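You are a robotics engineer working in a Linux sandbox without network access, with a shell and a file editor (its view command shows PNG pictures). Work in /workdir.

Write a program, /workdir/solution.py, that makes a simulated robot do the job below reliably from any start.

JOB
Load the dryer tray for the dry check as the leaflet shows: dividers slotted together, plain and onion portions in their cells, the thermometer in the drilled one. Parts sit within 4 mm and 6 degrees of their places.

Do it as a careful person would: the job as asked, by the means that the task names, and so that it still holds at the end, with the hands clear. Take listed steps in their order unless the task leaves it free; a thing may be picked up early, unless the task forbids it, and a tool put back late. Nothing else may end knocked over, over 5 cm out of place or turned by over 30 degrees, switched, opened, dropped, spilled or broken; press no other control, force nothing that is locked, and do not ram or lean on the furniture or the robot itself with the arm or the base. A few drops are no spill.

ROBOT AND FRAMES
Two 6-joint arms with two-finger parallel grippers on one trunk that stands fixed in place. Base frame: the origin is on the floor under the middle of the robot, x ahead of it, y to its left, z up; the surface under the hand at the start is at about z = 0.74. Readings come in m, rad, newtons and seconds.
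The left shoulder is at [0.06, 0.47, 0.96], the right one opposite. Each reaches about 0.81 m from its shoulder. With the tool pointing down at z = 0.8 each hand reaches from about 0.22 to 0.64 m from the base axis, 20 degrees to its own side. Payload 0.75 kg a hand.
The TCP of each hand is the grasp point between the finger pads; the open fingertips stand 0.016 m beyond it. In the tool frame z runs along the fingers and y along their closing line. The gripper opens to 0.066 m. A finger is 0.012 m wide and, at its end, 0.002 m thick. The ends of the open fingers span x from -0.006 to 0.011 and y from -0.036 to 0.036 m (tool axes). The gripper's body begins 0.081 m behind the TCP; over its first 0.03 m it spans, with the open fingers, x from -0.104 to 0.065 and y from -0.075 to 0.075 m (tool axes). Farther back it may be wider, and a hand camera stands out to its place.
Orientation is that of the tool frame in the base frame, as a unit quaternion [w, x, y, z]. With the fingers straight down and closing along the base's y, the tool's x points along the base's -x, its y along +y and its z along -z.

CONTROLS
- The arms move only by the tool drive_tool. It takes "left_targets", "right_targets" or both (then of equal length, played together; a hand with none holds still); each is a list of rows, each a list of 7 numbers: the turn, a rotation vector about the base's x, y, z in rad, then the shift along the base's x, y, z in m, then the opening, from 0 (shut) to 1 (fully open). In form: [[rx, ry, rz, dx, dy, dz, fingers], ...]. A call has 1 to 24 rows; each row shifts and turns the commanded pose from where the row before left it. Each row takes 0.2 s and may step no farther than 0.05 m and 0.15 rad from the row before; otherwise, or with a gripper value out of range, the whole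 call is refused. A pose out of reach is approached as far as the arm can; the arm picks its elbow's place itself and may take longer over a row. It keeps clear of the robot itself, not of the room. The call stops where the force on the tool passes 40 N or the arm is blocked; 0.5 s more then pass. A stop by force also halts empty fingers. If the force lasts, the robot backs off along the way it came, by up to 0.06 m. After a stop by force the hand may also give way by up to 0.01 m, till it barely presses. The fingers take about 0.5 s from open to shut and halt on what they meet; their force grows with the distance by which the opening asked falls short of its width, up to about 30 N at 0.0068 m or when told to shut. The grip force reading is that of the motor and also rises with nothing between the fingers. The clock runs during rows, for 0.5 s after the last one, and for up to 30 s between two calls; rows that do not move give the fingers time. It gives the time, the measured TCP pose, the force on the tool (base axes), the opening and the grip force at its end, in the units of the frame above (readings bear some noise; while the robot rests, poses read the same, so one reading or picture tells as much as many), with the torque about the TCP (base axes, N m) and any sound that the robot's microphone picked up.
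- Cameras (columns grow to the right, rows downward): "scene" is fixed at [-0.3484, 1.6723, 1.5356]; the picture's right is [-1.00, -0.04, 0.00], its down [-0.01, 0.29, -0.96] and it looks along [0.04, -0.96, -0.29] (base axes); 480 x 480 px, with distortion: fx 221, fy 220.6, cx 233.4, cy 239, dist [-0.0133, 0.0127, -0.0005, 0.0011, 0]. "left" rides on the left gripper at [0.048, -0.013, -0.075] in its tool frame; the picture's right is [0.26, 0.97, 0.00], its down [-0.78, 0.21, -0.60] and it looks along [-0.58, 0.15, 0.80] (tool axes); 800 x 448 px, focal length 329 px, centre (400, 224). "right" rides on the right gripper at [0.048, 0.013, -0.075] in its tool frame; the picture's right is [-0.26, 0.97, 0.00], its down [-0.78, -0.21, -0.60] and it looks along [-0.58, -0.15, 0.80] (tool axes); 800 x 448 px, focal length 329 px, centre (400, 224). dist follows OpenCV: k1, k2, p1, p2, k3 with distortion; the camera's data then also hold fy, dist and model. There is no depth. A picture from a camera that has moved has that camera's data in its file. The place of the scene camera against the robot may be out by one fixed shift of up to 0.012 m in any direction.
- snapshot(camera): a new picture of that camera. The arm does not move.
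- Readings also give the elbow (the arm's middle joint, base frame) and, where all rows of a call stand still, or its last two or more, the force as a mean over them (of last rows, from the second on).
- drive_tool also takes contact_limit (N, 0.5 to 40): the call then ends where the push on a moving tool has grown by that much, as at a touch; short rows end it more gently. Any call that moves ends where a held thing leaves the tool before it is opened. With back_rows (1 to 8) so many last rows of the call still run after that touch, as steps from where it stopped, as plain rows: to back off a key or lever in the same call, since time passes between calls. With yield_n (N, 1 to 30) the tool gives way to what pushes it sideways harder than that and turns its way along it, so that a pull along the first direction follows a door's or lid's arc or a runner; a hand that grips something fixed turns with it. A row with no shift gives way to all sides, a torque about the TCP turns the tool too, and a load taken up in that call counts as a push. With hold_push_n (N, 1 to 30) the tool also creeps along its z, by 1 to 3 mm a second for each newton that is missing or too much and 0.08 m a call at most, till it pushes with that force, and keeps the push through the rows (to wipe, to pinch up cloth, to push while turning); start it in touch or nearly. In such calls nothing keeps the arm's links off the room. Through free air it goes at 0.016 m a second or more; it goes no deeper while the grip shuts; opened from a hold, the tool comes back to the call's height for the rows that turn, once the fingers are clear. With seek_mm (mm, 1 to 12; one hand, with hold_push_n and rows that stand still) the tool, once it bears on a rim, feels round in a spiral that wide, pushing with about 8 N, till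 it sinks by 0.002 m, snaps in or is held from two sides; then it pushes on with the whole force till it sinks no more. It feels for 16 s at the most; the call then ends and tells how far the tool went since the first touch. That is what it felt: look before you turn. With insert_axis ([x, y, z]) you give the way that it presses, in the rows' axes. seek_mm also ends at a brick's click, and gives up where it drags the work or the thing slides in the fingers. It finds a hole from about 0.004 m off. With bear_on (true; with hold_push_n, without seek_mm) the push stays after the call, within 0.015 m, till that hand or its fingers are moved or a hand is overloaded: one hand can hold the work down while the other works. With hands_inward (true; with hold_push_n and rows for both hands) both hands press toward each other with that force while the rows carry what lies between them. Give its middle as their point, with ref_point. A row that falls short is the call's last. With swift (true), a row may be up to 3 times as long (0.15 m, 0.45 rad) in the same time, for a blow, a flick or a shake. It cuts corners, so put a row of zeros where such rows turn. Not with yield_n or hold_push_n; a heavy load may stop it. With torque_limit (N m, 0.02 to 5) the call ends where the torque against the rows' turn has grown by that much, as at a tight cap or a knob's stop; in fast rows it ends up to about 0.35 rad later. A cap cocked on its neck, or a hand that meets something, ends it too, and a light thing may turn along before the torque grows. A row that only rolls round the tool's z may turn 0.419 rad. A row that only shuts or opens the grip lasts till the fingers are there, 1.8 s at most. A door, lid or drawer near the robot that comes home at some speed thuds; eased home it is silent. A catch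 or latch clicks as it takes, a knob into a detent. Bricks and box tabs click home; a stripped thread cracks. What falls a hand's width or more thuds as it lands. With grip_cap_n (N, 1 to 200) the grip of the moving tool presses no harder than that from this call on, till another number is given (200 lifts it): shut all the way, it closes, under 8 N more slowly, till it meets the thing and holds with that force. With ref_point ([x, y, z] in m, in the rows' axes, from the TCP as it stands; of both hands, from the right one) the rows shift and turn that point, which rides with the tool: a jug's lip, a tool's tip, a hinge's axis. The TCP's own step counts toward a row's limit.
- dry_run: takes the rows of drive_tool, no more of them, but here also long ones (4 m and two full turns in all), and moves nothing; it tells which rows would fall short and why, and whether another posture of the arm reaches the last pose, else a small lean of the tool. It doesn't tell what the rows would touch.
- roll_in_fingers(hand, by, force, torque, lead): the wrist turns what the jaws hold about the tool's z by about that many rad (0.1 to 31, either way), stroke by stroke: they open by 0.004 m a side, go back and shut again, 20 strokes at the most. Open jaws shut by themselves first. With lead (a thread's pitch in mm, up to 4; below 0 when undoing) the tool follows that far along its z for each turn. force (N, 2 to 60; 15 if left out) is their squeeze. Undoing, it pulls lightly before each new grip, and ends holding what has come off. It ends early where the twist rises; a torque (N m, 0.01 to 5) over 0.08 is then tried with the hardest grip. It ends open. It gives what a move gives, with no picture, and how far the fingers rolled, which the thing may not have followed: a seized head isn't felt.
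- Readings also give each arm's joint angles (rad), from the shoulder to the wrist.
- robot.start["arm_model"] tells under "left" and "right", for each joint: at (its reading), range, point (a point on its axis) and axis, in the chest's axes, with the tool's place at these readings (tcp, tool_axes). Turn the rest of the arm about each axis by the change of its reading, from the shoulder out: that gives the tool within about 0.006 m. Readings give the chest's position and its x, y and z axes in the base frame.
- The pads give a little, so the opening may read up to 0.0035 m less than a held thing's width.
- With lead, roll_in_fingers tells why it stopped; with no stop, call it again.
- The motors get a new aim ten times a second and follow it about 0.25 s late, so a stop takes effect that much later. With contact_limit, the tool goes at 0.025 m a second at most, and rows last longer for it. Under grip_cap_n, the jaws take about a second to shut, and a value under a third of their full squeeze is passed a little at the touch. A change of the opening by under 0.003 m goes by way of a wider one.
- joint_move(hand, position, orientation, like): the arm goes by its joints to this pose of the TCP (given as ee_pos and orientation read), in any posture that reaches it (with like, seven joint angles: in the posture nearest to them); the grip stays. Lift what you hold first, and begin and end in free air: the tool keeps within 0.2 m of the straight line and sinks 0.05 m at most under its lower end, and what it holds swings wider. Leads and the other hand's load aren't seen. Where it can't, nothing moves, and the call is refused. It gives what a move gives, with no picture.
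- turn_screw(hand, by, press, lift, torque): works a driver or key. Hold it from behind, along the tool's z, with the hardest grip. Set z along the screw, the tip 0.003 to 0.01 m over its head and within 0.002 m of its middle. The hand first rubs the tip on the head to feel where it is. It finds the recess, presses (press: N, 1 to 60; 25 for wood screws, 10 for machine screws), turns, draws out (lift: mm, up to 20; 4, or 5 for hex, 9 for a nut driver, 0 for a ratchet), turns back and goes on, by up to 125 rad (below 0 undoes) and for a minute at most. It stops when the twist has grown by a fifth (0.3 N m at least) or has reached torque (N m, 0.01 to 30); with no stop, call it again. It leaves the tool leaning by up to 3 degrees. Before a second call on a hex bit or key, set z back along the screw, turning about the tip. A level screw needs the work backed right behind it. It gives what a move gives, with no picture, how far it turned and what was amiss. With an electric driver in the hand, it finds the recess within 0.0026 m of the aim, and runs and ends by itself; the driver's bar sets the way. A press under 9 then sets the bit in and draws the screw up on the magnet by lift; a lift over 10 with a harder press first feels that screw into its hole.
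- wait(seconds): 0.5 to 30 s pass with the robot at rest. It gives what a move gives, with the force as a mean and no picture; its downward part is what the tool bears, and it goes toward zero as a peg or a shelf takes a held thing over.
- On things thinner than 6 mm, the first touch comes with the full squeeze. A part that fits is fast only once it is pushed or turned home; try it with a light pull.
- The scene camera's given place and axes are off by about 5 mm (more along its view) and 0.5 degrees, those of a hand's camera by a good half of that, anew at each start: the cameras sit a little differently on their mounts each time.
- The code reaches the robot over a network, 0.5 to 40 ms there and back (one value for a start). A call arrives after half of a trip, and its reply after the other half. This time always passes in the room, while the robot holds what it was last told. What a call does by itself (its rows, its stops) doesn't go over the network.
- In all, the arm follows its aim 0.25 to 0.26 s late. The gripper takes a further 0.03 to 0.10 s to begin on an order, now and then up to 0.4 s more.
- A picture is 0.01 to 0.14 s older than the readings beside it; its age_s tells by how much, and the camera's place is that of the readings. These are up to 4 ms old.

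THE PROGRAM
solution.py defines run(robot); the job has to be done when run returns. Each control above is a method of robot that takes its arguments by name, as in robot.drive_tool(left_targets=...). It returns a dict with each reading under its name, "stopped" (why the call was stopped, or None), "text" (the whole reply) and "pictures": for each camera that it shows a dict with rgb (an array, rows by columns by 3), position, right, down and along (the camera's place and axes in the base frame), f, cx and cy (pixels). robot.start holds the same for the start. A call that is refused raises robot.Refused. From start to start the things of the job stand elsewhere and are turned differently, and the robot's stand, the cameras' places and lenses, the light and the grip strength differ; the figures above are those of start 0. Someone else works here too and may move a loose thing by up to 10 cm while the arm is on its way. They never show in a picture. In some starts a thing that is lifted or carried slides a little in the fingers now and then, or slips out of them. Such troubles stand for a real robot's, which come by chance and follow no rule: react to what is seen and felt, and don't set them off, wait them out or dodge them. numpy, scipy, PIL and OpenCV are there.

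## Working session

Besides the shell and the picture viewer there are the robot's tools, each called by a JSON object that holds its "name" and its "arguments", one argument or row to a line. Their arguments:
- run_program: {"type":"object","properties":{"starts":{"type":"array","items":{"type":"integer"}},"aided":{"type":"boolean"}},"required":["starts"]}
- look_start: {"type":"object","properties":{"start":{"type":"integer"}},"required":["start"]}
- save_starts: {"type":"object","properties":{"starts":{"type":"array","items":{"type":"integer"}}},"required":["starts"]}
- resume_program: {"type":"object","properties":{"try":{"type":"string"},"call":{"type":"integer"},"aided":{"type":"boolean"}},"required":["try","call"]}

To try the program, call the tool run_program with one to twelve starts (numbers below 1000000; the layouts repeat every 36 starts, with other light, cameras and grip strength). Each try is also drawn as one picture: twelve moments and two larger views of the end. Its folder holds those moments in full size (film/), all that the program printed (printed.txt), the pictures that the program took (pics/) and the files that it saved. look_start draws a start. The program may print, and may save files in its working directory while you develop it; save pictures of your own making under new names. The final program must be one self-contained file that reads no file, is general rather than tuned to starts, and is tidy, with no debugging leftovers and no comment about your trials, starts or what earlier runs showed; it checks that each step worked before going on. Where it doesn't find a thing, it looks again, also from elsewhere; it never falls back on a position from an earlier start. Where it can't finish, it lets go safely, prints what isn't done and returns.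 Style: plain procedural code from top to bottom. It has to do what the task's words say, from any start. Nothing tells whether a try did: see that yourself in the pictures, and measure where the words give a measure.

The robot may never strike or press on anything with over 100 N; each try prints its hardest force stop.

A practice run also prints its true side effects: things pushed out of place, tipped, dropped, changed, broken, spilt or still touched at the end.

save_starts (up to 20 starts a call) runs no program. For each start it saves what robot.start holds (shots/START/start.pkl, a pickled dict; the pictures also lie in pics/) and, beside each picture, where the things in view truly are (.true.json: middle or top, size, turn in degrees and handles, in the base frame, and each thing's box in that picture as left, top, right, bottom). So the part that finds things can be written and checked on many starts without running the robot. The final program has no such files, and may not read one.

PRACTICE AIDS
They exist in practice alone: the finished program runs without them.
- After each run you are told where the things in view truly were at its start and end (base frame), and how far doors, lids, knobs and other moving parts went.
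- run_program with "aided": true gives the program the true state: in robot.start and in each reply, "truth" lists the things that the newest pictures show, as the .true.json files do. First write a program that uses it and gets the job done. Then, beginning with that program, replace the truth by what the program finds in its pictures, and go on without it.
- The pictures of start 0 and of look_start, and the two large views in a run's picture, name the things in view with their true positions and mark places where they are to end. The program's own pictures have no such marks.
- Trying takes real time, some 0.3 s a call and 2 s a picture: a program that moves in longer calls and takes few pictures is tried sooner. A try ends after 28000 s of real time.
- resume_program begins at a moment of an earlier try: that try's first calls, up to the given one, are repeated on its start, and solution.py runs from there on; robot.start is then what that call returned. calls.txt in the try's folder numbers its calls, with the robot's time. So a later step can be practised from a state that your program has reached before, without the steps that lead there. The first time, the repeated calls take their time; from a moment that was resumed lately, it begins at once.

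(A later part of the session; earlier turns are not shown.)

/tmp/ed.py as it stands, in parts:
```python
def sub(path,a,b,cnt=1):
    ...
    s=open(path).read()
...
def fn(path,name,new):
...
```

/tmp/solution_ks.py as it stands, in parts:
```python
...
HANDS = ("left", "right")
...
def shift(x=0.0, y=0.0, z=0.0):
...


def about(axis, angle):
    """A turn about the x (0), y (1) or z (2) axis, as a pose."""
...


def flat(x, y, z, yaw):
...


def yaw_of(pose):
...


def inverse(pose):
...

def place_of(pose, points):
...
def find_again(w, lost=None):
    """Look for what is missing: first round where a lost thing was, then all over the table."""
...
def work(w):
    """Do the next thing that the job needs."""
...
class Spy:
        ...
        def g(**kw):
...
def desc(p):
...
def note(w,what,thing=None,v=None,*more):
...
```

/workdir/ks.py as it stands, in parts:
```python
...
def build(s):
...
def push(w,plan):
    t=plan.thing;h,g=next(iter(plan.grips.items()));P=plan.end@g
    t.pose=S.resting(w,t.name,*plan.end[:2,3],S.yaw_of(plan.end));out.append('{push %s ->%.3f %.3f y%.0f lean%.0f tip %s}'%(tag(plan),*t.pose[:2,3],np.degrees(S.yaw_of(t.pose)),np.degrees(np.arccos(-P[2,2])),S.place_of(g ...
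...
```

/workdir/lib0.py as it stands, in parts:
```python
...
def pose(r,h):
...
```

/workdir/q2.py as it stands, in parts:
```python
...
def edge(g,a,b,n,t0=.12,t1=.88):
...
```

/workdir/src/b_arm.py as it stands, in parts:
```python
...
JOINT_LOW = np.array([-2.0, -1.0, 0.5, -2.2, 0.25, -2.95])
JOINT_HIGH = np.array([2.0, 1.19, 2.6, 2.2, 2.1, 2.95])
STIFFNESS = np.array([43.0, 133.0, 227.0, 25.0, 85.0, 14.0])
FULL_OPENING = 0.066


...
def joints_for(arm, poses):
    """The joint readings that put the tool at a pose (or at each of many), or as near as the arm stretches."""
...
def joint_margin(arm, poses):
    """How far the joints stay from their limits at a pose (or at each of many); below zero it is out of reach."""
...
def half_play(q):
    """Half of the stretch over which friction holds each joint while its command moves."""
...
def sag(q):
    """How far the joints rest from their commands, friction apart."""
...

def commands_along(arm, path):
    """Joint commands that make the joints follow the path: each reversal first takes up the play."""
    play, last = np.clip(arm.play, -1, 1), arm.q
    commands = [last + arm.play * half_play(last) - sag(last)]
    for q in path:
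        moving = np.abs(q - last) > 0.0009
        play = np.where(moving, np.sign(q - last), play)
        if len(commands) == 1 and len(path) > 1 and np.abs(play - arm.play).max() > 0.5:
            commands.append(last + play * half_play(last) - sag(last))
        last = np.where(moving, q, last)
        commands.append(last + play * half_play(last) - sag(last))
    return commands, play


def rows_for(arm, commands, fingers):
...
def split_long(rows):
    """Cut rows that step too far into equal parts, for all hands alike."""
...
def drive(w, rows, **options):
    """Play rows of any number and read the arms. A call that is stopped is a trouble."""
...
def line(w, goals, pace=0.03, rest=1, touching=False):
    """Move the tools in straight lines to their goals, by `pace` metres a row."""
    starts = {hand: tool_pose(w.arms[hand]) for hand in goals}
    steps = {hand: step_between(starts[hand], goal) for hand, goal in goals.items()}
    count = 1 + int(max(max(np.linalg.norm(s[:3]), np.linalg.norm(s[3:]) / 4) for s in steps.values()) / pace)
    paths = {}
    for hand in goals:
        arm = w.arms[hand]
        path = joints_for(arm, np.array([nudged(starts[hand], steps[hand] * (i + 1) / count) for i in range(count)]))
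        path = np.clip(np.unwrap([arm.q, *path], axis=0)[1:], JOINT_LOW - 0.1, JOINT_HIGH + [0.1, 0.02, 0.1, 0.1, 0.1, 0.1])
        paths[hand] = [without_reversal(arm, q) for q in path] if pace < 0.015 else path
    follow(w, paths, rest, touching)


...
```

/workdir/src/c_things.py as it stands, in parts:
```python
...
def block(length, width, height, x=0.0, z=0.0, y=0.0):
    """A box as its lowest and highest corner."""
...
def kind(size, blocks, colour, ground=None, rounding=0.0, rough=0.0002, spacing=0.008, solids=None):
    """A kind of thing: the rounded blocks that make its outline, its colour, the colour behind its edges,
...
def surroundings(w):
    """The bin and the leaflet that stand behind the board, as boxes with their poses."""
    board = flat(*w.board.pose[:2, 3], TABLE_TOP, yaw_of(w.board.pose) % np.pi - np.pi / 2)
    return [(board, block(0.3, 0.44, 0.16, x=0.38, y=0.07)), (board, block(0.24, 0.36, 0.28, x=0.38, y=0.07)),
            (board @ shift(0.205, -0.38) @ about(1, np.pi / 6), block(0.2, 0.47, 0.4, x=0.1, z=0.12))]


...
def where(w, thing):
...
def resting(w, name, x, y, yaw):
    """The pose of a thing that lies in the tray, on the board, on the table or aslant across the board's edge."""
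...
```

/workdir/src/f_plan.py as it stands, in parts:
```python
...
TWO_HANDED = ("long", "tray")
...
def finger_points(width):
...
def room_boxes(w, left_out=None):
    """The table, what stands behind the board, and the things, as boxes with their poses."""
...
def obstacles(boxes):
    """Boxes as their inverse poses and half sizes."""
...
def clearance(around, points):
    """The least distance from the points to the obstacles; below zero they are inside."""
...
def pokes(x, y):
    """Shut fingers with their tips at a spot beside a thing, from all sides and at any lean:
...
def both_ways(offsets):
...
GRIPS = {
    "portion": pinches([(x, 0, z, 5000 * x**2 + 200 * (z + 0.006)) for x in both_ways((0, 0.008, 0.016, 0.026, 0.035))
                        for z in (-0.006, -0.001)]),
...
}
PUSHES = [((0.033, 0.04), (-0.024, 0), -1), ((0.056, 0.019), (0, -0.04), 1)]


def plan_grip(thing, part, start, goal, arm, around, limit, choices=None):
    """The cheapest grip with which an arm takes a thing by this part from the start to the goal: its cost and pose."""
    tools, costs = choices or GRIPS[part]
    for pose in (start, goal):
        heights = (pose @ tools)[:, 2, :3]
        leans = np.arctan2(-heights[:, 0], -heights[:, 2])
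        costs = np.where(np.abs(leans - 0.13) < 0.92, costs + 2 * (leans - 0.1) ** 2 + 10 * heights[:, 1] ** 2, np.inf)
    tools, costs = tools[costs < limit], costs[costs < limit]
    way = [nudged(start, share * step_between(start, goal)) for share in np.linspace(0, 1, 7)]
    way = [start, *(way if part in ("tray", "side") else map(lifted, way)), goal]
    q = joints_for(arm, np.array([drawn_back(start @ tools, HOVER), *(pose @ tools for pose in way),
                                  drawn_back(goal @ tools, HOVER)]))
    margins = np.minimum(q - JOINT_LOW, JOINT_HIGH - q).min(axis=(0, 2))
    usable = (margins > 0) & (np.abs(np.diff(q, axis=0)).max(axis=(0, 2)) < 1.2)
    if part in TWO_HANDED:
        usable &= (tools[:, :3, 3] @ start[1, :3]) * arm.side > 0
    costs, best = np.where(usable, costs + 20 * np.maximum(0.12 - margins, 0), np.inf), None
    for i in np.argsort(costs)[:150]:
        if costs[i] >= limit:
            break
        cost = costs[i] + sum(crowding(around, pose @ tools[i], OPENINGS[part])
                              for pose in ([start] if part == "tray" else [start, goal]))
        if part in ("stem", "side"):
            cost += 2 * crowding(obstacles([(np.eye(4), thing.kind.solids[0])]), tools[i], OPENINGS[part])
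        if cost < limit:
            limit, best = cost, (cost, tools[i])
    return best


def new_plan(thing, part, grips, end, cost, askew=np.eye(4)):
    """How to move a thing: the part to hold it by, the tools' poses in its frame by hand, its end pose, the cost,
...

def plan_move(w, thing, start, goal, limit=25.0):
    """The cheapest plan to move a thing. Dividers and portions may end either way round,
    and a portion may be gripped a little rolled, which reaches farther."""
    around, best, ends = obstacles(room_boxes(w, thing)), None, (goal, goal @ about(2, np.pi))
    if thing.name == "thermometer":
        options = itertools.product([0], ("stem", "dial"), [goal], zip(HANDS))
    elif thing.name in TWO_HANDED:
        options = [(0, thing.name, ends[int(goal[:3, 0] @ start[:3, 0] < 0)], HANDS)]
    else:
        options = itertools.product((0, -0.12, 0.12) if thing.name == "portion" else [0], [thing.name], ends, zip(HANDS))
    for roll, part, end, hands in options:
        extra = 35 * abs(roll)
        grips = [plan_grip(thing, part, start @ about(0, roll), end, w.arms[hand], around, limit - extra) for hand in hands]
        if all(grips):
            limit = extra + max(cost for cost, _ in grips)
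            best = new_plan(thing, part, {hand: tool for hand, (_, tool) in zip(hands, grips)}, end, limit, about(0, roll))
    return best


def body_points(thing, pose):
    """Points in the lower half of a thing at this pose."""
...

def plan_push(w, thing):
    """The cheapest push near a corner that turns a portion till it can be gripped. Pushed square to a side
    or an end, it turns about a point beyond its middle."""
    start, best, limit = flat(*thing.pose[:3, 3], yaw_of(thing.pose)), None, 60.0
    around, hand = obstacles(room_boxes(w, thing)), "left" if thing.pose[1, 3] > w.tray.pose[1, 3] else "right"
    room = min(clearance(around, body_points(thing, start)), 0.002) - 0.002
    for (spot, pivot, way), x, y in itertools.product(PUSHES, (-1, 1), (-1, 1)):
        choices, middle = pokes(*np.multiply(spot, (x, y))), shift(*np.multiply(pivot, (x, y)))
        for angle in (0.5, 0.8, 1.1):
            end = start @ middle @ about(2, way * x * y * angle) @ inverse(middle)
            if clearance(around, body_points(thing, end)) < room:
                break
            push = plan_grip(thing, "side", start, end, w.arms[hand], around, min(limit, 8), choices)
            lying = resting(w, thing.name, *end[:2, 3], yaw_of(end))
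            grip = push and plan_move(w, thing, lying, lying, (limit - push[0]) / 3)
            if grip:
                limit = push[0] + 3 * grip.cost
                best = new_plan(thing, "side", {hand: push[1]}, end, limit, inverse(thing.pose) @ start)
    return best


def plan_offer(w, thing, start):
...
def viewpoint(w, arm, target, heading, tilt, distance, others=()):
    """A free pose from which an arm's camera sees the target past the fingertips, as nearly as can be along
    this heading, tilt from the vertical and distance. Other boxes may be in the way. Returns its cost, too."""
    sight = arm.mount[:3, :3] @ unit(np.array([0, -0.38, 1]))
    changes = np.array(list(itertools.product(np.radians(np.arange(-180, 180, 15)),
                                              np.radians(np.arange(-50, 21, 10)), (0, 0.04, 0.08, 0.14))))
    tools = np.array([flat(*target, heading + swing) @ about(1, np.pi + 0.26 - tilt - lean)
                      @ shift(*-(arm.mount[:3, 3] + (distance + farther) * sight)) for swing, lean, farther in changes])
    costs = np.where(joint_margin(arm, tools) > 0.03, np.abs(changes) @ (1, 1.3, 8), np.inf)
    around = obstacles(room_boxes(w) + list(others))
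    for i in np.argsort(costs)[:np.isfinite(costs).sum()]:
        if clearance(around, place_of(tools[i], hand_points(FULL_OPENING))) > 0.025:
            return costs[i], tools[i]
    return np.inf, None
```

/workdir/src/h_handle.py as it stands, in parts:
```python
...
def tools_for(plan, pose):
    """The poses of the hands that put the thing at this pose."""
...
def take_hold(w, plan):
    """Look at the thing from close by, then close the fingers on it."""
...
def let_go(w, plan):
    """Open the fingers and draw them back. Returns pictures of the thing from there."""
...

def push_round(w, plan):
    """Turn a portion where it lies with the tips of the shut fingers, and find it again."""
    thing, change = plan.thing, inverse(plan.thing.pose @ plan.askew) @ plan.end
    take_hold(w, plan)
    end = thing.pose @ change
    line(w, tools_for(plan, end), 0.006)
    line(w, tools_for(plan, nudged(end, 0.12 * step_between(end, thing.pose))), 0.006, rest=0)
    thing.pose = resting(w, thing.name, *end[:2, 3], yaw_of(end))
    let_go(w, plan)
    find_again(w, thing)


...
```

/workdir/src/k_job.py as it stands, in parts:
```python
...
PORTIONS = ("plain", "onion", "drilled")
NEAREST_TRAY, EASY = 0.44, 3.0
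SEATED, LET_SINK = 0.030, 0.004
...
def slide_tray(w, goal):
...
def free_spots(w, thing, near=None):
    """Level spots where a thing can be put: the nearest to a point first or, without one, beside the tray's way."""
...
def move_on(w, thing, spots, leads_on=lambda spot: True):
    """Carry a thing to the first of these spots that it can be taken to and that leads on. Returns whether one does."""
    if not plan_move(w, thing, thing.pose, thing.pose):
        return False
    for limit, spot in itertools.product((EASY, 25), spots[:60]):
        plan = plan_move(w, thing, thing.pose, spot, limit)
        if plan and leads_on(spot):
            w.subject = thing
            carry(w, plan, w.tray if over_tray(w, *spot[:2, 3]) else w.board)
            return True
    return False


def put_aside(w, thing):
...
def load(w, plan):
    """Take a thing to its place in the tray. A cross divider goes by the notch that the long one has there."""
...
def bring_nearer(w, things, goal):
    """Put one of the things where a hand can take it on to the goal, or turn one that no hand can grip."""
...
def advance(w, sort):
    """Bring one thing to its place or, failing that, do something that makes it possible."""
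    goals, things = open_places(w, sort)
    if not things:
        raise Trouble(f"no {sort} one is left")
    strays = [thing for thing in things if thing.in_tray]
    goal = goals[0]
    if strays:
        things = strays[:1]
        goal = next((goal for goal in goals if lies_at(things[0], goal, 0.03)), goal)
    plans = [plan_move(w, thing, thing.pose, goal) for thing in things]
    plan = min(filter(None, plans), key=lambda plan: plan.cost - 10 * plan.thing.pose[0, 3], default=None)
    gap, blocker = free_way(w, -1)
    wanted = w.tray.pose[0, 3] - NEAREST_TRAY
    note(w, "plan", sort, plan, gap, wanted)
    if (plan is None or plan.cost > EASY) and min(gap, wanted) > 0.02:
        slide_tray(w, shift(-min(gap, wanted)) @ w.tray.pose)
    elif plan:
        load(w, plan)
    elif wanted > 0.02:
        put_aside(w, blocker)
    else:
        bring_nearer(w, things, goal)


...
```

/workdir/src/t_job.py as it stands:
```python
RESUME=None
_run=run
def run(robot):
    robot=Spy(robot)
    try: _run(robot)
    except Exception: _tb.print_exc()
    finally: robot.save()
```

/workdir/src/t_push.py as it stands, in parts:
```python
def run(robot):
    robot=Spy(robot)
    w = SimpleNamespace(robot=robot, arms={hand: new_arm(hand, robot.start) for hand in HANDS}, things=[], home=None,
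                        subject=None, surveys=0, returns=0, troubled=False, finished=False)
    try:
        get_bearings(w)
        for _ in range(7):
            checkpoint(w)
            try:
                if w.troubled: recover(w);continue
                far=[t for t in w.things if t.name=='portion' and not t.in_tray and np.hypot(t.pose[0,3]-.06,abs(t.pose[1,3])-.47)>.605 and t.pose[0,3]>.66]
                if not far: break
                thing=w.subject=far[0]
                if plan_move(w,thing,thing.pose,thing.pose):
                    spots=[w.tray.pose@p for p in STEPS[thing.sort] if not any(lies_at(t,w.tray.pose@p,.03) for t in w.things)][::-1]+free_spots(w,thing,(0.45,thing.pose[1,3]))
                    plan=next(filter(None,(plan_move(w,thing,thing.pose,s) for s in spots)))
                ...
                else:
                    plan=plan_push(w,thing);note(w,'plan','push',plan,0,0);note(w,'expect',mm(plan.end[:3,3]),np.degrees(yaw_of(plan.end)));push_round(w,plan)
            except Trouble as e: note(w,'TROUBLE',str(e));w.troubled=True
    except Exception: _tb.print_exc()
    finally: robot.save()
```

```bash
cd /workdir && export OMP_NUM_THREADS=1 OPENBLAS_NUM_THREADS=1 && python - <<'E'
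from ed import *
f='b_arm.py'
sub(f,'''FULL_OPENING = 0.066
''','''STRETCHED_ELBOW, FULL_OPENING = 0.92, 0.066
''')
fn(f,'commands_along','''
def commands_along(arm, path, relax):
    """Joint commands that make the joints follow the path: each reversal first takes up the play.
    With `relax`, a joint that pauses stops pulling against its friction."""
    play, last = np.clip(arm.play, -1, 1), arm.q
    commands = [last + arm.play * half_play(last) - sag(last)]
    for q in path:
        moving = np.abs(q - last) > 0.0009
        play = np.where(moving, np.sign(q - last), play * (not relax))
        if len(commands) == 1 and len(path) > 1 and np.abs(play - arm.play).max() > 0.5:
            commands.append(last + play * half_play(last) - sag(last))
        last = np.where(moving, q, last)
        commands.append(last + play * half_play(last) - sag(last))
    return commands, play


def by_turns(w, paths):
    """What is left of the paths, in stairs on which a stretched arm moves its shoulder and its elbow by turns."""
    now = np.array([w.arms[hand].q for hand in paths])
    points = np.stack(list(paths.values()), axis=1)
    points, stairs = [now, *points[np.abs(points - now).sum(axis=(1, 2)).argmin():]], []
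    for a, b in zip(points, points[1:]):
        if min(a[:, 2].min(), b[:, 2].min()) > STRETCHED_ELBOW:
            stairs.append(b)
            continue
        steps = np.linspace(a, b, 2 + int(np.abs(b - a)[:, 2].max() / 0.025))
        for low, high in zip(steps, steps[1:]):
            corner = high.copy()
            corner[:, 1:3] = np.minimum(low, high)[:, 1:3]
            stairs += [corner, corner, high, high]
    return dict(zip(paths, np.stack(stairs, axis=1)))
''')
fn(f,'follow','''
def follow(w, paths, rest=1, touching=False, relax=False):
    """Drive the hands along joint paths of equal length; what a touching hand falls short by stays as a push.

    In a stretched arm the friction of shoulder and elbow together can read as a force that stops the call.
    """
    plans = {hand: commands_along(w.arms[hand], path, relax) for hand, path in paths.items()}
    try:
        drive(w, split_long({hand: rows_for(w.arms[hand], commands + commands[-1:] * rest, w.arms[hand].fingers)
                             for hand, (commands, _) in plans.items()}))
    except Trouble as stop:
        if relax or "force" not in str(stop) or all(w.arms[hand].q[2] > STRETCHED_ELBOW for hand in paths):
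            raise
        note(w, "by turns", str(stop)[:60], [w.arms[hand].q[1:3].round(2).tolist() for hand in paths])
        return follow(w, by_turns(w, paths), rest, touching, relax=True)
    for hand, (_, play) in plans.items():
        arm = w.arms[hand]
        short = paths[hand][-1] - arm.q
        blocked = touching & (np.abs(short) > 0.004)
        arm.play = play + blocked * short / half_play(arm.q)
''')
f='f_plan.py'
sub(f,'''    costs, best = np.where(usable, costs + 20 * np.maximum(0.12 - margins, 0), np.inf), None
''','''    costs = costs + 20 * np.maximum(0.12 - margins, 0) + 5 * np.maximum(STRETCHED_ELBOW - 0.07 - q[..., 2].min(axis=0), 0)
    costs, best = np.where(usable, costs, np.inf), None
''')
sub(f,'''    costs = np.where(joint_margin(arm, tools) > 0.03, np.abs(changes) @ (1, 1.3, 8), np.inf)
''','''    costs = np.abs(changes) @ (1, 1.3, 8) + 4 * np.maximum(STRETCHED_ELBOW - joints_for(arm, tools)[:, 2], 0)
    costs = np.where(joint_margin(arm, tools) > 0.03, costs, np.inf)
''')
sub(f,'''PUSHES = [((0.033, 0.04), (-0.024, 0), -1), ((0.056, 0.019), (0, -0.04), 1)]
''','')
fn(f,'plan_move','''
def plan_move(w, thing, start, goal=None, limit=25.0):
    """The cheapest plan to move a thing or, without a goal, to lift it. Dividers and portions may end
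    either way round, and a portion may be gripped a little rolled, which reaches farther."""
    around, best = obstacles(room_boxes(w, thing)), None
    rolls = (0, -0.11, 0.11, -0.2, 0.2) if thing.name == "portion" else [0]
    parts = ("stem", "dial") if thing.name == "thermometer" else [thing.name]
    flips, holders = [0] if goal is None or thing.name == "thermometer" else (0, np.pi), list(zip(HANDS))
    if thing.name in TWO_HANDED:
        flips, holders = [np.pi * (goal is not None and goal[:3, 0] @ start[:3, 0] < 0)], [HANDS]
    for roll, part, flip, hands in itertools.product(rolls, parts, flips, holders):
        held, extra = start @ about(0, roll), 200 * roll**2
        end = held if goal is None else goal @ about(2, flip)
        grips = [plan_grip(thing, part, held, end, w.arms[hand], around, limit - extra) for hand in hands]
        if all(grips):
            limit = extra + max(cost for cost, _ in grips)
            best = new_plan(thing, part, {hand: tool for hand, (_, tool) in zip(hands, grips)}, end, limit, about(0, roll))
    return best
''')
fn(f,'plan_push','''
def plan_push(w, thing):
    """The cheapest push beside one end of a portion that turns it about its other end till it can be gripped."""
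    start, best, limit = flat(*thing.pose[:3, 3], yaw_of(thing.pose)), None, 60.0
    around, hand = obstacles(room_boxes(w, thing)), "left" if thing.pose[1, 3] > w.tray.pose[1, 3] else "right"
    room = min(clearance(around, body_points(thing, start)), 0.002) - 0.002
    for x, y in itertools.product((-1, 1), repeat=2):
        choices = pokes(0.034 * x, 0.04 * y)
        for angle in (0.35, 0.6, 0.85, 1.1):
            end = start @ shift(-0.04 * x) @ about(2, -x * y * angle) @ shift(0.04 * x)
            if clearance(around, body_points(thing, end)) < room:
                break
            stroke = place_of(end, (0.034 * x, 0.033 * y, 0)) - place_of(start, (0.034 * x, 0.04 * y, 0))
            push = plan_grip(thing, "side", start, shift(*stroke) @ start, w.arms[hand], around, min(limit, 15), choices)
            grip = push and plan_move(w, thing, resting(w, thing.name, *end[:2, 3], yaw_of(end)), None, (limit - push[0]) / 2)
            if grip:
                limit = push[0] + 2 * grip.cost
                best = new_plan(thing, "side", {hand: push[1]}, end, limit, inverse(thing.pose) @ start)
                best.stroke = stroke
    return best
''')
f='h_handle.py'
fn(f,'push_round','''
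def push_round(w, plan):
    """Turn a portion where it lies with the tips of the shut fingers, and find it again."""
    thing = plan.thing
    take_hold(w, plan)
    for share in (1, 0.85):
        line(w, tools_for(plan, shift(*share * plan.stroke) @ thing.pose), 0.006)
    thing.pose = resting(w, thing.name, *plan.end[:2, 3], yaw_of(plan.end))
    let_go(w, plan)
    find_again(w, thing)
''')
sub('k_job.py','if not plan_move(w, thing, thing.pose, thing.pose):','if not plan_move(w, thing, thing.pose):')
sub('t_push.py','if plan_move(w,thing,thing.pose,thing.pose):','if plan_move(w,thing,thing.pose):')
sub('t_push.py',"plan=plan_push(w,thing);note(w,'plan','push',plan,0,0);","plan=plan_push(w,thing);note(w,'plan','push',plan,0,0)\n                    if plan is None: break\n                    ")
sub('/workdir/ks.py',"P=plan.end@g","P=g")
E
./build.sh t_job.py; (timeout 550 python ks.py $(seq 0 2 35) > v/a.txt 2>&1 &  timeout 550 python ks.py $(seq 1 2 35) > v/b.txt 2>&1; wait); cat v/a.txt v/b.txt | sort -n | sed 's/  */ /g'
```

```text
0 [ 0.579 -0.03 ] l cR [t -61] cL cR cL pL3 pL pL pL [t -78] oR oR oR oR oR dR [t +139] 8s
1 [0.578 0.02 ] l [t -60] cR cL cR cL pL pL pL pL [t -78] oR oR oR oR oR dR [t +138] 10s
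2 [0.536 0.027] l cR3 cL cR cL pL pL pL pL [t -96] oR oR oR oR oR dR [t +96] 11s
3 [0.579 0.07 ] l [t -61] cL cL cR cL pL pL pL [t -78] {push pL9 ->0.749 0.442 y159 lean40 tip [-0.034 0.04 0.003]} pL oR6 oR oR oR oR dR [t +139] 20s
4 [0.578 0.02 ] l [t -58] cR cL cR cL pL pL pL pL oR>(0.35,-0.30) [t -80] oR oR oR oR oR dR [t +138] 15s
5 [0.529 0.02 ] l cR cL cR cL pL pL pL pL [t -89] oR oR oR oR oR dR [t +89] 11s
6 [0.629 0.07 ] l>(0.59,0.07) [t -62] l cL4 cL cR cL [t -127] pL pL pL pL oR5 oR oR oR oR dR [t +189] 8s
7 [0.579 0.07 ] l [t -61] cL cL cR cL pL pL pL pL [t -78] oR6 oR oR oR oR dR [t +139] 10s
8 [0.529 0.02 ] l cR cL cR cL pL pL pL pL [t -59] oR4 oR oR oR oR dR [t +59] 9s
9 [0.528 0.12 ] l cL cL cR cL pL pL pL pL [t -88] oR oR oR oR oR>(0.39,-0.08) oL dR [t +88] 25s
10 [0.536 0.024] l cR cL cR cL pL pL pL pL [t -96] oR oR oR oR oR dR [t +96] 10s
11 [ 0.578 -0.03 ] l cR [t -61] cL cR cL pL pL pL [t -77] {push pL47 ->0.747 0.292 y-163 lean45 tip [-0.034 -0.04 0.001]} pL18 oR oR oR oR oR dR [t +138] 13s
12 [0.579 0.07 ] l [t -60] cL cL cR cL pL pL pL pL [t -25] oL14 oR oR3 oR oR dR [t +85] 10s
13 [0.529 0.07 ] l cL cL cR cL pL pL pL pL [t -85] oR5 oR oR oR oR dR [t +85] 8s
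14 [0.629 0.12 ] l>(0.57,0.12) [t -61] l cL cL [t -40] cR [t -43] cL9 pL pL pL pL [t -45] oR3 oR oR oR oR>(0.39,-0.08) oL dR6 [t +189] 28s
15 [0.628 0.07 ] l>(0.59,0.07) [t -60] l cL4 cL cR cL [t -128] pL pL pL STUCK no plain one can be brought to its place [([0.775, 0.469], -54)] 7s
16 [0.529 0.07 ] l cL cL cR cL pL pL pL [t -70] oR7 oR oR oR oR dR [t +70] 7s
17 [0.528 0.027] l cR cL cR cL pL pL pL pL [t -88] oR oR oR oR oR dR [t +88] 7s
18 [0.578 0.07 ] l [t -60] cL cL cR cL pL pL pL oR>(0.35,-0.25) [t -78] oR5 oR oR oR oR dR [t +138] 10s
19 [0.529 0.02 ] l cR cL cR cL pL pL pL pL [t -89] oR oR oR oR oR dR [t +89] 6s
20 [0.536 0.028] l cR3 cL cR cL pL pL pL pL [t -96] oR oR oR oR oR dR [t +96] 7s
21 [ 0.579 -0.03 ] l cR [t -61] cL cR cL pL pL pL pL oR5 oR oR oR oR dR [t +61] 5s
22 [0.529 0.07 ] l cL cL cR pL pL pL pL [t -89] oR6 oR oR oR oR dR [t +89] 6s
23 [ 0.579 -0.03 ] l cR [t -61] cL cR cL [t -78] pL pL pL oR oR oR oR oR dR [t +139] 5s
24 [ 0.579 -0.03 ] l cR [t -58] cL cR cL pL3 pL pL pL oR6 oR oR oR oR dR [t +58] 6s
25 [ 0.529 -0.03 ] l cR cL cR [t -89] pL pL pL pL oR oR oR oR oR dR [t +89] 5s
26 [0.579 0.02 ] l [t -61] cR cL cR cL pL pL pL pL [t -78] oR oR oR oR oR dR [t +139] 7s
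27 [ 0.579 -0.03 ] l cR [t -62] cL cR cL pL pL pL pL [t -77] oR oR oR oR oR dR5 [t +139] 7s
28 [0.528 0.02 ] l cR cL cR cL pL pL pL pL [t -88] oR oR oR oR oR dR [t +88] 7s
29 [0.578 0.07 ] l [t -60] cL cL cR cL pL pL pL pL [t -78] oR6 oR oR oR oR dR [t +138] 8s
30 [0.529 0.02 ] l cR cL cR pL pL pL pL [t -89] oR oR oR oR oR dR [t +89] 8s
31 [0.528 0.02 ] l cR cL cR pL pL pL pL [t -59] oR5 oR oR oR oR dR [t +59] 8s
32 [0.528 0.02 ] l cR cL cR cL pL pL pL pL [t -88] oR oR oR oR oR dR [t +88] 8s
33 [ 0.579 -0.03 ] l cR [t -62] cL cR cL pL pL pL pL [t -77] oR oR oR oR dR [t +139] 6s
34 [ 0.578 -0.03 ] l cR [t -61] cL cR cL pL pL pL pL [t -23] oR3 oR oR oR oR dR [t +84] 7s
35 [ 0.579 -0.08 ] l cR [t -62] cR cR cL [t -77] pL pL pL pL oR oR oR oR oR dR [t +139] 7s
```

```bash
cd /workdir && export OMP_NUM_THREADS=1 OPENBLAS_NUM_THREADS=1 && cat > ks4.py <<'E'
from ks import *
import itertools,ks
pp=S.plan_push
def near(w,thing,tool,width):
    B=S.room_boxes(w,thing);names=['table','tub','tub2','leaf']+[t.name for t in w.things if t is not thing for _ in t.kind.solids]
    o=[]
    for lab,P,m in(('f',S.finger_points(width),.004),('b',S.BODY_POINTS,.012)):
        c=[S.clearance(S.obstacles([b]),S.place_of(tool,P)) for b in B];i=int(np.argmin(c))
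        if c[i]<m: o.append('%s:%s %.0f'%(lab,names[i],c[i]*1000))
    return ' '.join(o)
def plan_push(w,thing):
    start=S.flat(*thing.pose[:3,3],S.yaw_of(thing.pose));around=S.obstacles(S.room_boxes(w,thing));hand="left" if thing.pose[1,3]>w.tray.pose[1,3] else "right"
    room=min(S.clearance(around,S.body_points(thing,start)),0.002)-0.002
    print('thing',thing.pose[:3,3],round(np.degrees(S.yaw_of(start))),'room',round(room,4),'pickable',bool(S.plan_move(w,thing,thing.pose)),[(t.name,t.pose[:2,3]) for t in w.things if t.name=='stand'])
    for x,y in itertools.product((-1,1),(-1,1)):
        ch=S.pokes(.034*x,.04*y)
        for angle in (.35,.6,.85,1.1):
            end=start@S.shift(-.04*x)@S.about(2,-x*y*angle)@S.shift(.04*x);stroke=S.place_of(end,(.034*x,.033*y,0))-S.place_of(start,(.034*x,.04*y,0))
            c=S.clearance(around,S.body_points(thing,end))
            p=S.plan_grip(thing,'side',start,S.shift(*stroke)@start,w.arms[hand],around,160,ch);ly=S.resting(w,'portion',*end[:2,3],S.yaw_of(end));g=S.plan_move(w,thing,ly,None,160)
            if p and p[0]<40: print('  ',x,y,angle,'end',end[:2,3],round(np.degrees(S.yaw_of(end))),'clear %.3f'%c,'push %.1f lean %.0f'%(p[0],np.degrees(np.arccos(-p[1][2,2]))),near(w,thing,start@p[1],0),'| grip',g and (S.desc(g)[:38],near(w,thing,ly@g.askew@g.grips[hand],.066)))
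    return pp(w,thing)
S.plan_push=plan_push;miss=S.missing
for s in map(int,sys.argv[1:]):
    S.missing=miss;w=build(s);S.missing=lambda w:{};print('layout',s)
    try:
      for _ in range(40):
        S.work(w)
        if w.finished: break
    except S.Trouble as e: print(e)
E
(python ks4.py 11 > v/a.txt 2>&1 & python ks4.py 15 > v/b.txt 2>&1; wait); cat v/a.txt v/b.txt | cut -c1-170; python - <<'E'
import pickle
for r in ('027_start15','027_start11'):
    w=pickle.load(open(f'/workdir/runs/{r}/cp_38.pkl','rb'));print([(t.name,t.pose[:3,3].round(3)) for t in w.things if t.name in('stand','board')])
E
```

```text
layout 11
thing [0.725 0.317 0.755] -114 room -0.0055 pickable False [('stand', array([0.635, 0.33 ]))]
   -1 -1 0.35 end [0.737 0.309] -134 clear -0.004 push 1.0 lean 35  | grip None
   -1 -1 0.6 end [0.743 0.301] -148 clear -0.000 push 2.4 lean 40  | grip ('left lean50 off35 yaw36 cost 39.2 from', 'f:tub -4')
   -1 -1 0.85 end [0.747 0.292] -163 clear -0.002 push 4.3 lean 45  | grip ('left lean40 off35 yaw17 cost 21.1 from', 'f:tub -0')
   -1 1 0.35 end [0.711 0.32 ] -94 clear -0.004 push 24.7 lean 45  | grip None
   -1 1 0.6 end [0.702 0.32 ] -80 clear -0.004 push 24.7 lean 45  | grip None
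   -1 1 0.85 end [0.692 0.317] -65 clear -0.004 push 24.7 lean 45  | grip ('left lean40 off0 yaw-63 cost 7.8 from ', '')
   -1 1 1.1 end [0.684 0.311] -51 clear -0.007 push 27.9 lean 50  | grip ('left lean25 off0 yaw-50 cost 0.6 from ', '')
   1 -1 0.35 end [0.739 0.314] -94 clear 0.004 push 1.6 lean 30  | grip None
   1 -1 0.6 end [0.748 0.314] -80 clear 0.004 push 2.4 lean 35  | grip None
   1 -1 0.85 end [0.758 0.317] -65 clear 0.004 push 5.2 lean 40  | grip None
   1 1 0.35 end [0.713 0.325] -134 clear -0.004 push 26.7 lean 40 f:tub 2 | grip ('left lean-35 off25 yaw-129 cost 17.6 f', '')
   1 1 0.6 end [0.707 0.333] -148 clear -0.004 push 27.5 lean 40 f:tub 2 | grip ('left lean50 off8 yaw28 cost 3.1 from 7', '')
   1 1 0.85 end [0.703 0.342] -163 clear -0.004 push 29.5 lean 45 b:stand 11 | grip ('left lean40 off0 yaw15 cost 1.0 from 7', '')
layout 15
thing [0.775 0.469 0.756] -54 room -0.0053 pickable False [('stand', array([0.685, 0.43 ]))]
   -1 -1 0.35 end [0.788 0.475] -74 clear 0.005 push 1.9 lean 35  | grip None
   -1 -1 0.6 end [0.797 0.477] -88 clear 0.005 push 3.4 lean 40  | grip None
   -1 -1 0.85 end [0.807 0.476] -103 clear 0.005 push 7.7 lean 45  | grip None
   -1 1 0.35 end [0.765 0.459] -34 clear -0.003 push 25.0 lean 45  | grip ('left lean50 off-16 yaw-30 cost 6.1 fro', '')
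no plain one can be brought to its place
[('board', array([0.559, 0.065, 0.743])), ('stand', array([0.688, 0.424, 0.761]))]
[('board', array([ 0.507, -0.033,  0.743])), ('stand', array([0.638, 0.328, 0.761]))]
```

```bash
cd /workdir && export OMP_NUM_THREADS=1 OPENBLAS_NUM_THREADS=1 && python - <<'E'
from ed import *
sub('b_arm.py','JOINT_HIGH = np.array([2.0, 1.19,','JOINT_HIGH = np.array([2.0, 1.21,')
sub('b_arm.py','JOINT_HIGH + [0.1, 0.02, 0.1, 0.1, 0.1, 0.1]','JOINT_HIGH + [0.1, 0.01, 0.1, 0.1, 0.1, 0.1]')
sub('c_things.py','''    return [(board, block(0.3, 0.44, 0.16, x=0.38, y=0.07)), (board, block(0.24, 0.36, 0.28, x=0.38, y=0.07)),
''','''    return [(board, block(0.3, 0.37, 0.16, x=0.38, y=0.07)), (board, block(0.24, 0.43, 0.16, x=0.38, y=0.07)),
            (board, block(0.24, 0.36, 0.28, x=0.38, y=0.07)),
''')
sub('f_plan.py','both_ways((0, 0.008, 0.016, 0.026, 0.035))','both_ways((0, 0.008, 0.016, 0.026, 0.033, 0.039))')
sub('/workdir/ks4.py',"'tub','tub2',","'tub','tub1','tub2',")
sub('k_job.py','''    if (plan is None or plan.cost > EASY) and min(gap, wanted) > 0.02:
        slide_tray(w, shift(-min(gap, wanted)) @ w.tray.pose)
    elif plan:
        load(w, plan)
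    elif wanted > 0.02:
        put_aside(w, blocker)
    else:
        bring_nearer(w, things, goal)
''','''    cost = plan.cost if plan else np.inf
    if cost > EASY and min(gap, wanted) > 0.02:
        slide_tray(w, shift(-min(gap, wanted)) @ w.tray.pose)
    elif cost > HARD and wanted > 0.02 and blocker.name == "portion" and move_on(w, blocker, free_spots(w, blocker)):
        return
    elif plan:
        load(w, plan)
    elif not (wanted > 0.02 and move_on(w, blocker, free_spots(w, blocker))):
        bring_nearer(w, things, goal)
''')
sub('k_job.py','NEAREST_TRAY, EASY = 0.44, 3.0','NEAREST_TRAY, EASY, HARD = 0.44, 3.0, 5.0')
E
./build.sh t_job.py;(python ks4.py 11 > v/a.txt 2>&1 & python ks4.py 15 > v/b.txt 2>&1; wait); cat v/a.txt v/b.txt | cut -c1-170;  (timeout 550 python ks.py 12 16 6 14 24 > v/a.txt 2>&1 &  timeout 550 python ks.py 3 11 15 21 31 > v/b.txt 2>&1; wait); cat v/a.txt v/b.txt | sort -n | sed 's/  */ /g'
```

```text
layout 11
thing [0.725 0.317 0.755] -114 room -0.0055 pickable False [('stand', array([0.635, 0.33 ]))]
   -1 -1 0.35 end [0.737 0.309] -134 clear -0.004 push 1.0 lean 35  | grip None
   -1 -1 0.6 end [0.743 0.301] -148 clear -0.000 push 2.1 lean 40  | grip ('left lean50 off33 yaw36 cost 13.4 from', '')
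   -1 -1 0.85 end [0.747 0.292] -163 clear 0.004 push 4.1 lean 45  | grip ('left lean45 off16 yaw17 cost 5.3 from ', '')
   -1 1 0.35 end [0.711 0.32 ] -94 clear -0.004 push 24.3 lean 45  | grip None
   -1 1 0.6 end [0.702 0.32 ] -80 clear -0.004 push 24.3 lean 45  | grip None
   -1 1 0.85 end [0.692 0.317] -65 clear -0.004 push 24.5 lean 45  | grip ('left lean45 off8 yaw-63 cost 7.1 from ', '')
   -1 1 1.1 end [0.684 0.311] -51 clear -0.007 push 27.7 lean 50  | grip ('left lean25 off0 yaw-50 cost 0.6 from ', '')
   1 -1 0.35 end [0.739 0.314] -94 clear 0.004 push 1.6 lean 30  | grip None
   1 -1 0.6 end [0.748 0.314] -80 clear 0.004 push 2.3 lean 40  | grip None
   1 -1 0.85 end [0.758 0.317] -65 clear 0.004 push 4.5 lean 45  | grip None
   1 -1 1.1 end [0.766 0.323] -51 clear 0.004 push 11.8 lean 50 f:stand 2 | grip ('left lean45 off-33 yaw-57 cost 13.3 fr', '')
   1 1 0.35 end [0.713 0.325] -134 clear -0.004 push 23.4 lean 40  | grip ('left lean-35 off16 yaw-129 cost 16.0 f', '')
   1 1 0.6 end [0.707 0.333] -148 clear -0.004 push 24.2 lean 40  | grip ('left lean50 off8 yaw28 cost 2.7 from 7', '')
   1 1 0.85 end [0.703 0.342] -163 clear -0.004 push 29.1 lean 45 b:stand 11 | grip ('left lean35 off0 yaw16 cost 0.8 from 7', '')
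   1 1 1.1 end [0.701 0.351] -177 clear -0.004 push 39.1 lean 45 b:stand 11 | grip ('left lean35 off0 yaw2 cost 0.6 from 72', '')
layout 15
thing [0.775 0.469 0.756] -54 room -0.0053 pickable False [('stand', array([0.685, 0.43 ]))]
   -1 -1 0.35 end [0.788 0.475] -74 clear 0.005 push 1.9 lean 35  | grip None
   -1 -1 0.6 end [0.797 0.477] -88 clear 0.005 push 3.0 lean 40  | grip None
   -1 -1 0.85 end [0.807 0.476] -103 clear 0.005 push 6.6 lean 40  | grip None
   -1 1 0.35 end [0.765 0.459] -34 clear -0.003 push 23.9 lean 45  | grip ('left lean50 off-16 yaw-30 cost 5.7 fro', '')
   -1 1 0.6 end [0.761 0.45 ] -20 clear -0.003 push 28.6 lean 45 b:stand 12 | grip ('left lean45 off-8 yaw-17 cost 2.1 from', '')
   -1 1 0.85 end [0.759 0.44 ] -5 clear -0.003 push 28.6 lean 45 b:stand 12 | grip ('left lean45 off0 yaw-4 cost 1.5 from 7', '')
   -1 1 1.1 end [0.759 0.43 ] 9 clear -0.003 push 30.5 lean 45 b:stand 12 | grip ('left lean45 off-8 yaw8 cost 1.6 from 7', '')
no plain one can be brought to its place
3 [0.579 0.07 ] l [t -61] cL cL cR cL pL pL pL [t -78] {push pL7 ->0.749 0.442 y159 lean40 tip [-0.034 0.04 0.003]} pL oR5 oR oR oR oR dR [t +139] 14s
6 [0.629 0.07 ] l>(0.59,0.07) [t -62] l cL4 cL cR cL [t -127] pL pL pL pL oR4 oR oR oR oR dR [t +189] 5s
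11 [ 0.578 -0.03 ] l cR [t -61] cL cR cL pL pL pL [t -77] {push pL15 ->0.747 0.292 y-163 lean45 tip [-0.034 -0.04 0.001]} pL8 oR oR oR oR oR dR [t +138] 10s
12 [0.579 0.07 ] l [t -60] cL cL cR cL pL pL pL pL [t -25] oR>(0.35,-0.25) [t -54] oR5 oR oR oR oR dR [t +139] 15s
14 [0.629 0.12 ] l>(0.57,0.12) [t -61] l cL cL [t -40] cR [t -43] cL9 pL pL pL pL [t -45] oR oR oR oR oR>(0.39,-0.08) oL dR6 [t +189] 21s
15 [0.628 0.07 ] l>(0.59,0.07) [t -60] l cL4 cL cR cL [t -128] pL pL pL STUCK no plain one can be brought to its place [([0.775, 0.469], -54)] 8s
16 [0.529 0.07 ] l cL cL cR cL pL pL pL [t -70] oR7 oR oR oR oR dR [t +70] 8s
21 [ 0.579 -0.03 ] l cR [t -61] cL cR cL pL pL pL pL oR5 oR oR oR oR dR [t +61] 4s
24 [ 0.579 -0.03 ] l cR [t -58] cL cR cL pL pL pL pL oR>(0.35,-0.35) [t -81] oR oR oR oR oR dR [t +139] 9s
31 [0.528 0.02 ] l cR cL cR pL pL pL pL [t -59] oR4 oR oR oR oR dR [t +59] 5s
```

```bash
cd /workdir && export OMP_NUM_THREADS=1 OPENBLAS_NUM_THREADS=1 && python - <<'E'
from ed import *
fn('f_plan.py','plan_push','''
def plan_push(w, thing):
    """The cheapest push beside one end of a portion that turns it about its other end till it can be gripped.
    A push toward the robot costs more, as the portion may catch on the board's edge."""
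    start, best, limit = flat(*thing.pose[:3, 3], yaw_of(thing.pose)), None, 80.0
    around, hand = obstacles(room_boxes(w, thing)), "left" if thing.pose[1, 3] > w.tray.pose[1, 3] else "right"
    room = min(clearance(around, body_points(thing, start)), 0.002) - 0.002
    for x, y, out in itertools.product((-1, 1), (-1, 1), (0.04, 0.049)):
        choices = pokes(0.035 * x, out * y)
        for angle in (0.35, 0.6, 0.85, 1.1):
            end = start @ shift(-0.04 * x) @ about(2, -x * y * angle) @ shift(0.04 * x)
            if clearance(around, body_points(thing, end)) < room:
                break
            stroke = place_of(end, (0.035 * x, (out - 0.007) * y, 0)) - place_of(start, (0.035 * x, out * y, 0))
            push = plan_grip(thing, "side", start, shift(*stroke) @ start, w.arms[hand], around, 20, choices)
            cost = push and push[0] + 1000 * (out - 0.04) + 15 * (stroke[0] < 0)
            grip = push and plan_move(w, thing, resting(w, thing.name, *end[:2, 3], yaw_of(end)), None, (limit - cost) / 2)
            if grip:
                limit = cost + 2 * grip.cost
                best = new_plan(thing, "side", {hand: push[1]}, end, limit, inverse(thing.pose) @ start)
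                best.stroke = stroke
    return best
''')
E
./build.sh t_job.py; (timeout 550 python ks.py 15 > v/a.txt 2>&1 &  timeout 550 python ks.py 3 11 > v/b.txt 2>&1; wait); cat v/a.txt v/b.txt | sort -n | sed 's/  */ /g'; ./build.sh t_push.py
```

```text
3 [0.579 0.07 ] l [t -61] cL cL cR cL pL pL pL [t -78] {push pL8 ->0.749 0.442 y159 lean40 tip [-0.035 0.04 0.003]} pL oR5 oR oR oR oR dR [t +139] 28s
11 [ 0.578 -0.03 ] l cR [t -61] cL cR cL pL pL pL [t -77] {push pL15 ->0.747 0.292 y-163 lean45 tip [-0.035 -0.04 0.001]} pL8 oR oR oR oR oR dR [t +138] 16s
15 [0.628 0.07 ] l>(0.59,0.07) [t -60] l cL4 cL cR cL [t -128] pL pL pL {push pL42 ->0.785 0.479 y-34 lean50 tip [ 0.035 -0.049 0.004]} pL12 oR4 oR oR oR {push oR17 ->0.709 -0.339 y-108 lean25 tip [-0.035 -0.04 -0.001]} oR8 dR [t +188] 36s
```

```bash
cd /workdir && ls && wc -l src/*.py && cat build.sh && cat src/t_job.py && cat src/m_run.py
```

```text
all2.sh
an1.py
an2.py
an3.py
build.sh
col1.py
cr.py
ed.py
exp1.py
exp2.py
fg1.py
fg2.py
fg3.py
fg4.py
fit1.py
fit2.py
fit7.txt
fr1.py
fr2.py
fr3.py
fr4.py
fr5.py
geo.py
j1.py
j2.py
j3.py
jl.py
k2.py
kin.py
ks.py
ks2.py
ks3.py
ks4.py
lf.py
lib0.py
mm.py
mont.py
nt.sh
o1.py
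o10.py
o11.py
o12.py
o13.py
o14.py
o15.py
o2.py
o3.py
o4.py
o5.py
o6.py
o7.py
o8.py
o9.py
off.py
ov.py
pics
plot.py
q1.py
q2.py
q3.py
q4.py
q5.py
q6.py
q7.py
rp.py
runs
shots
solution.py
src
src_bak1
src_bak2
src_bak3
start0
sv.py
tab.py
tab2.py
tab3.py
v
vis0.py
    73 src/a_base.py
   237 src/b_arm.py
   106 src/c_things.py
   262 src/d_see.py
   126 src/e_find.py
   178 src/ef_thermo.py
   250 src/f_plan.py
   194 src/g_look.py
   263 src/h_handle.py
   209 src/k_job.py
    81 src/m_run.py
    25 src/t_div.py
    30 src/t_drag.py
     7 src/t_job.py
     7 src/t_leaf.py
    25 src/t_m2.py
    18 src/t_m3.py
    23 src/t_motion.py
    24 src/t_push.py
    12 src/t_survey.py
    17 src/t_th.py
    19 src/t_trim.py
    82 src/z_dev.py
  2268 total
#!/bin/sh
# build.sh test_file : library parts + dev harness + test
cd /workdir/src && cat $(ls [a-s]_*.py ef_*.py | sort) z_dev.py "$@" > ../solution.py && python -c "import ast;ast.parse(open('/workdir/solution.py').read())"
RESUME=None
_run=run
def run(robot):
    robot=Spy(robot)
    try: _run(robot)
    except Exception: _tb.print_exc()
    finally: robot.save()
# ------------------------------------------------------------------ the job

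MOST_STEPS, MOST_TROUBLES = 120, 16


def get_bearings(w):
    """Survey the table, calibrate the arms, and find the things."""
    views = survey(w, w.surveys)
    w.surveys += 1
    calibrate(w, views)
    take_stock(w, views)
    w.home = w.tray.pose
    find_thermometer(w, odd_spots(w, views, 3))


def tray_astray(w):
    """Whether the tray stands off the place where it was found; the more tries, the more is let pass."""
    corners = CORNERS * w.tray.kind.size
    return np.abs(place_of(w.tray.pose, corners) - place_of(w.home, corners))[:, :2].max() > 0.001 * (1 + w.returns)


def return_tray(w):
    gap, blocker = free_way(w, 1)
    if blocker and gap + 0.015 < w.home[0, 3] - w.tray.pose[0, 3]:
        put_aside(w, blocker)
    else:
        w.returns += 1
        slide_tray(w, w.home)


def work(w):
    """Do the next thing that the job needs."""
    if w.troubled:
        return recover(w)
    if w.home is None:
        return get_bearings(w)
    if missing(w):
        return find_again(w)
    sort = next_step(w)
    unchecked = {thing.name for thing in w.things if thing.name in COUNTS and thing.in_tray and not thing.inspected}
    if unchecked and sort is None or unchecked - {"portion"} and sort not in COUNTS:
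        return inspect(w)
    if sort:
        return advance(w, sort)
    if tray_astray(w):
        return return_tray(w)
    return stand_thermometer(w)


def left_undone(w):
    if w.home is None:
        return ["everything, as the tray was not found"]
    undone = [f"{len(open_places(w, sort)[0])} {sort} {'divider' if sort in COUNTS else 'portion'}(s) not in place"
              for sort in STEPS if open_places(w, sort)[0]]
    return undone + ["the tray not back in its place"] * bool(tray_astray(w)) + ["the thermometer not seen standing in its hole"]


def run(robot):
    w = SimpleNamespace(robot=robot, arms={hand: new_arm(hand, robot.start) for hand in HANDS}, things=[], home=None,
                        subject=None, surveys=0, returns=0, troubled=False, finished=False)
    if RESUME:  # dev
        w = resume(robot, RESUME)  # dev
    troubles = 0
    for _ in range(MOST_STEPS):
        checkpoint(w)  # dev
        try:
            work(w)
        except (Trouble, robot.Refused) as trouble:
            print("Trouble:", trouble)
            note(w, "TROUBLE", str(trouble))
            w.troubled, troubles = True, troubles + 1
        if w.finished or troubles >= MOST_TROUBLES:
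            break
    try:
        withdraw(w)
        park_others(w, [])
    except (Trouble, robot.Refused) as trouble:
        print("The hands are not parked:", trouble)
    print("The tray is loaded." if w.finished else "Not done: " + "; ".join(left_undone(w)) + ".")
```

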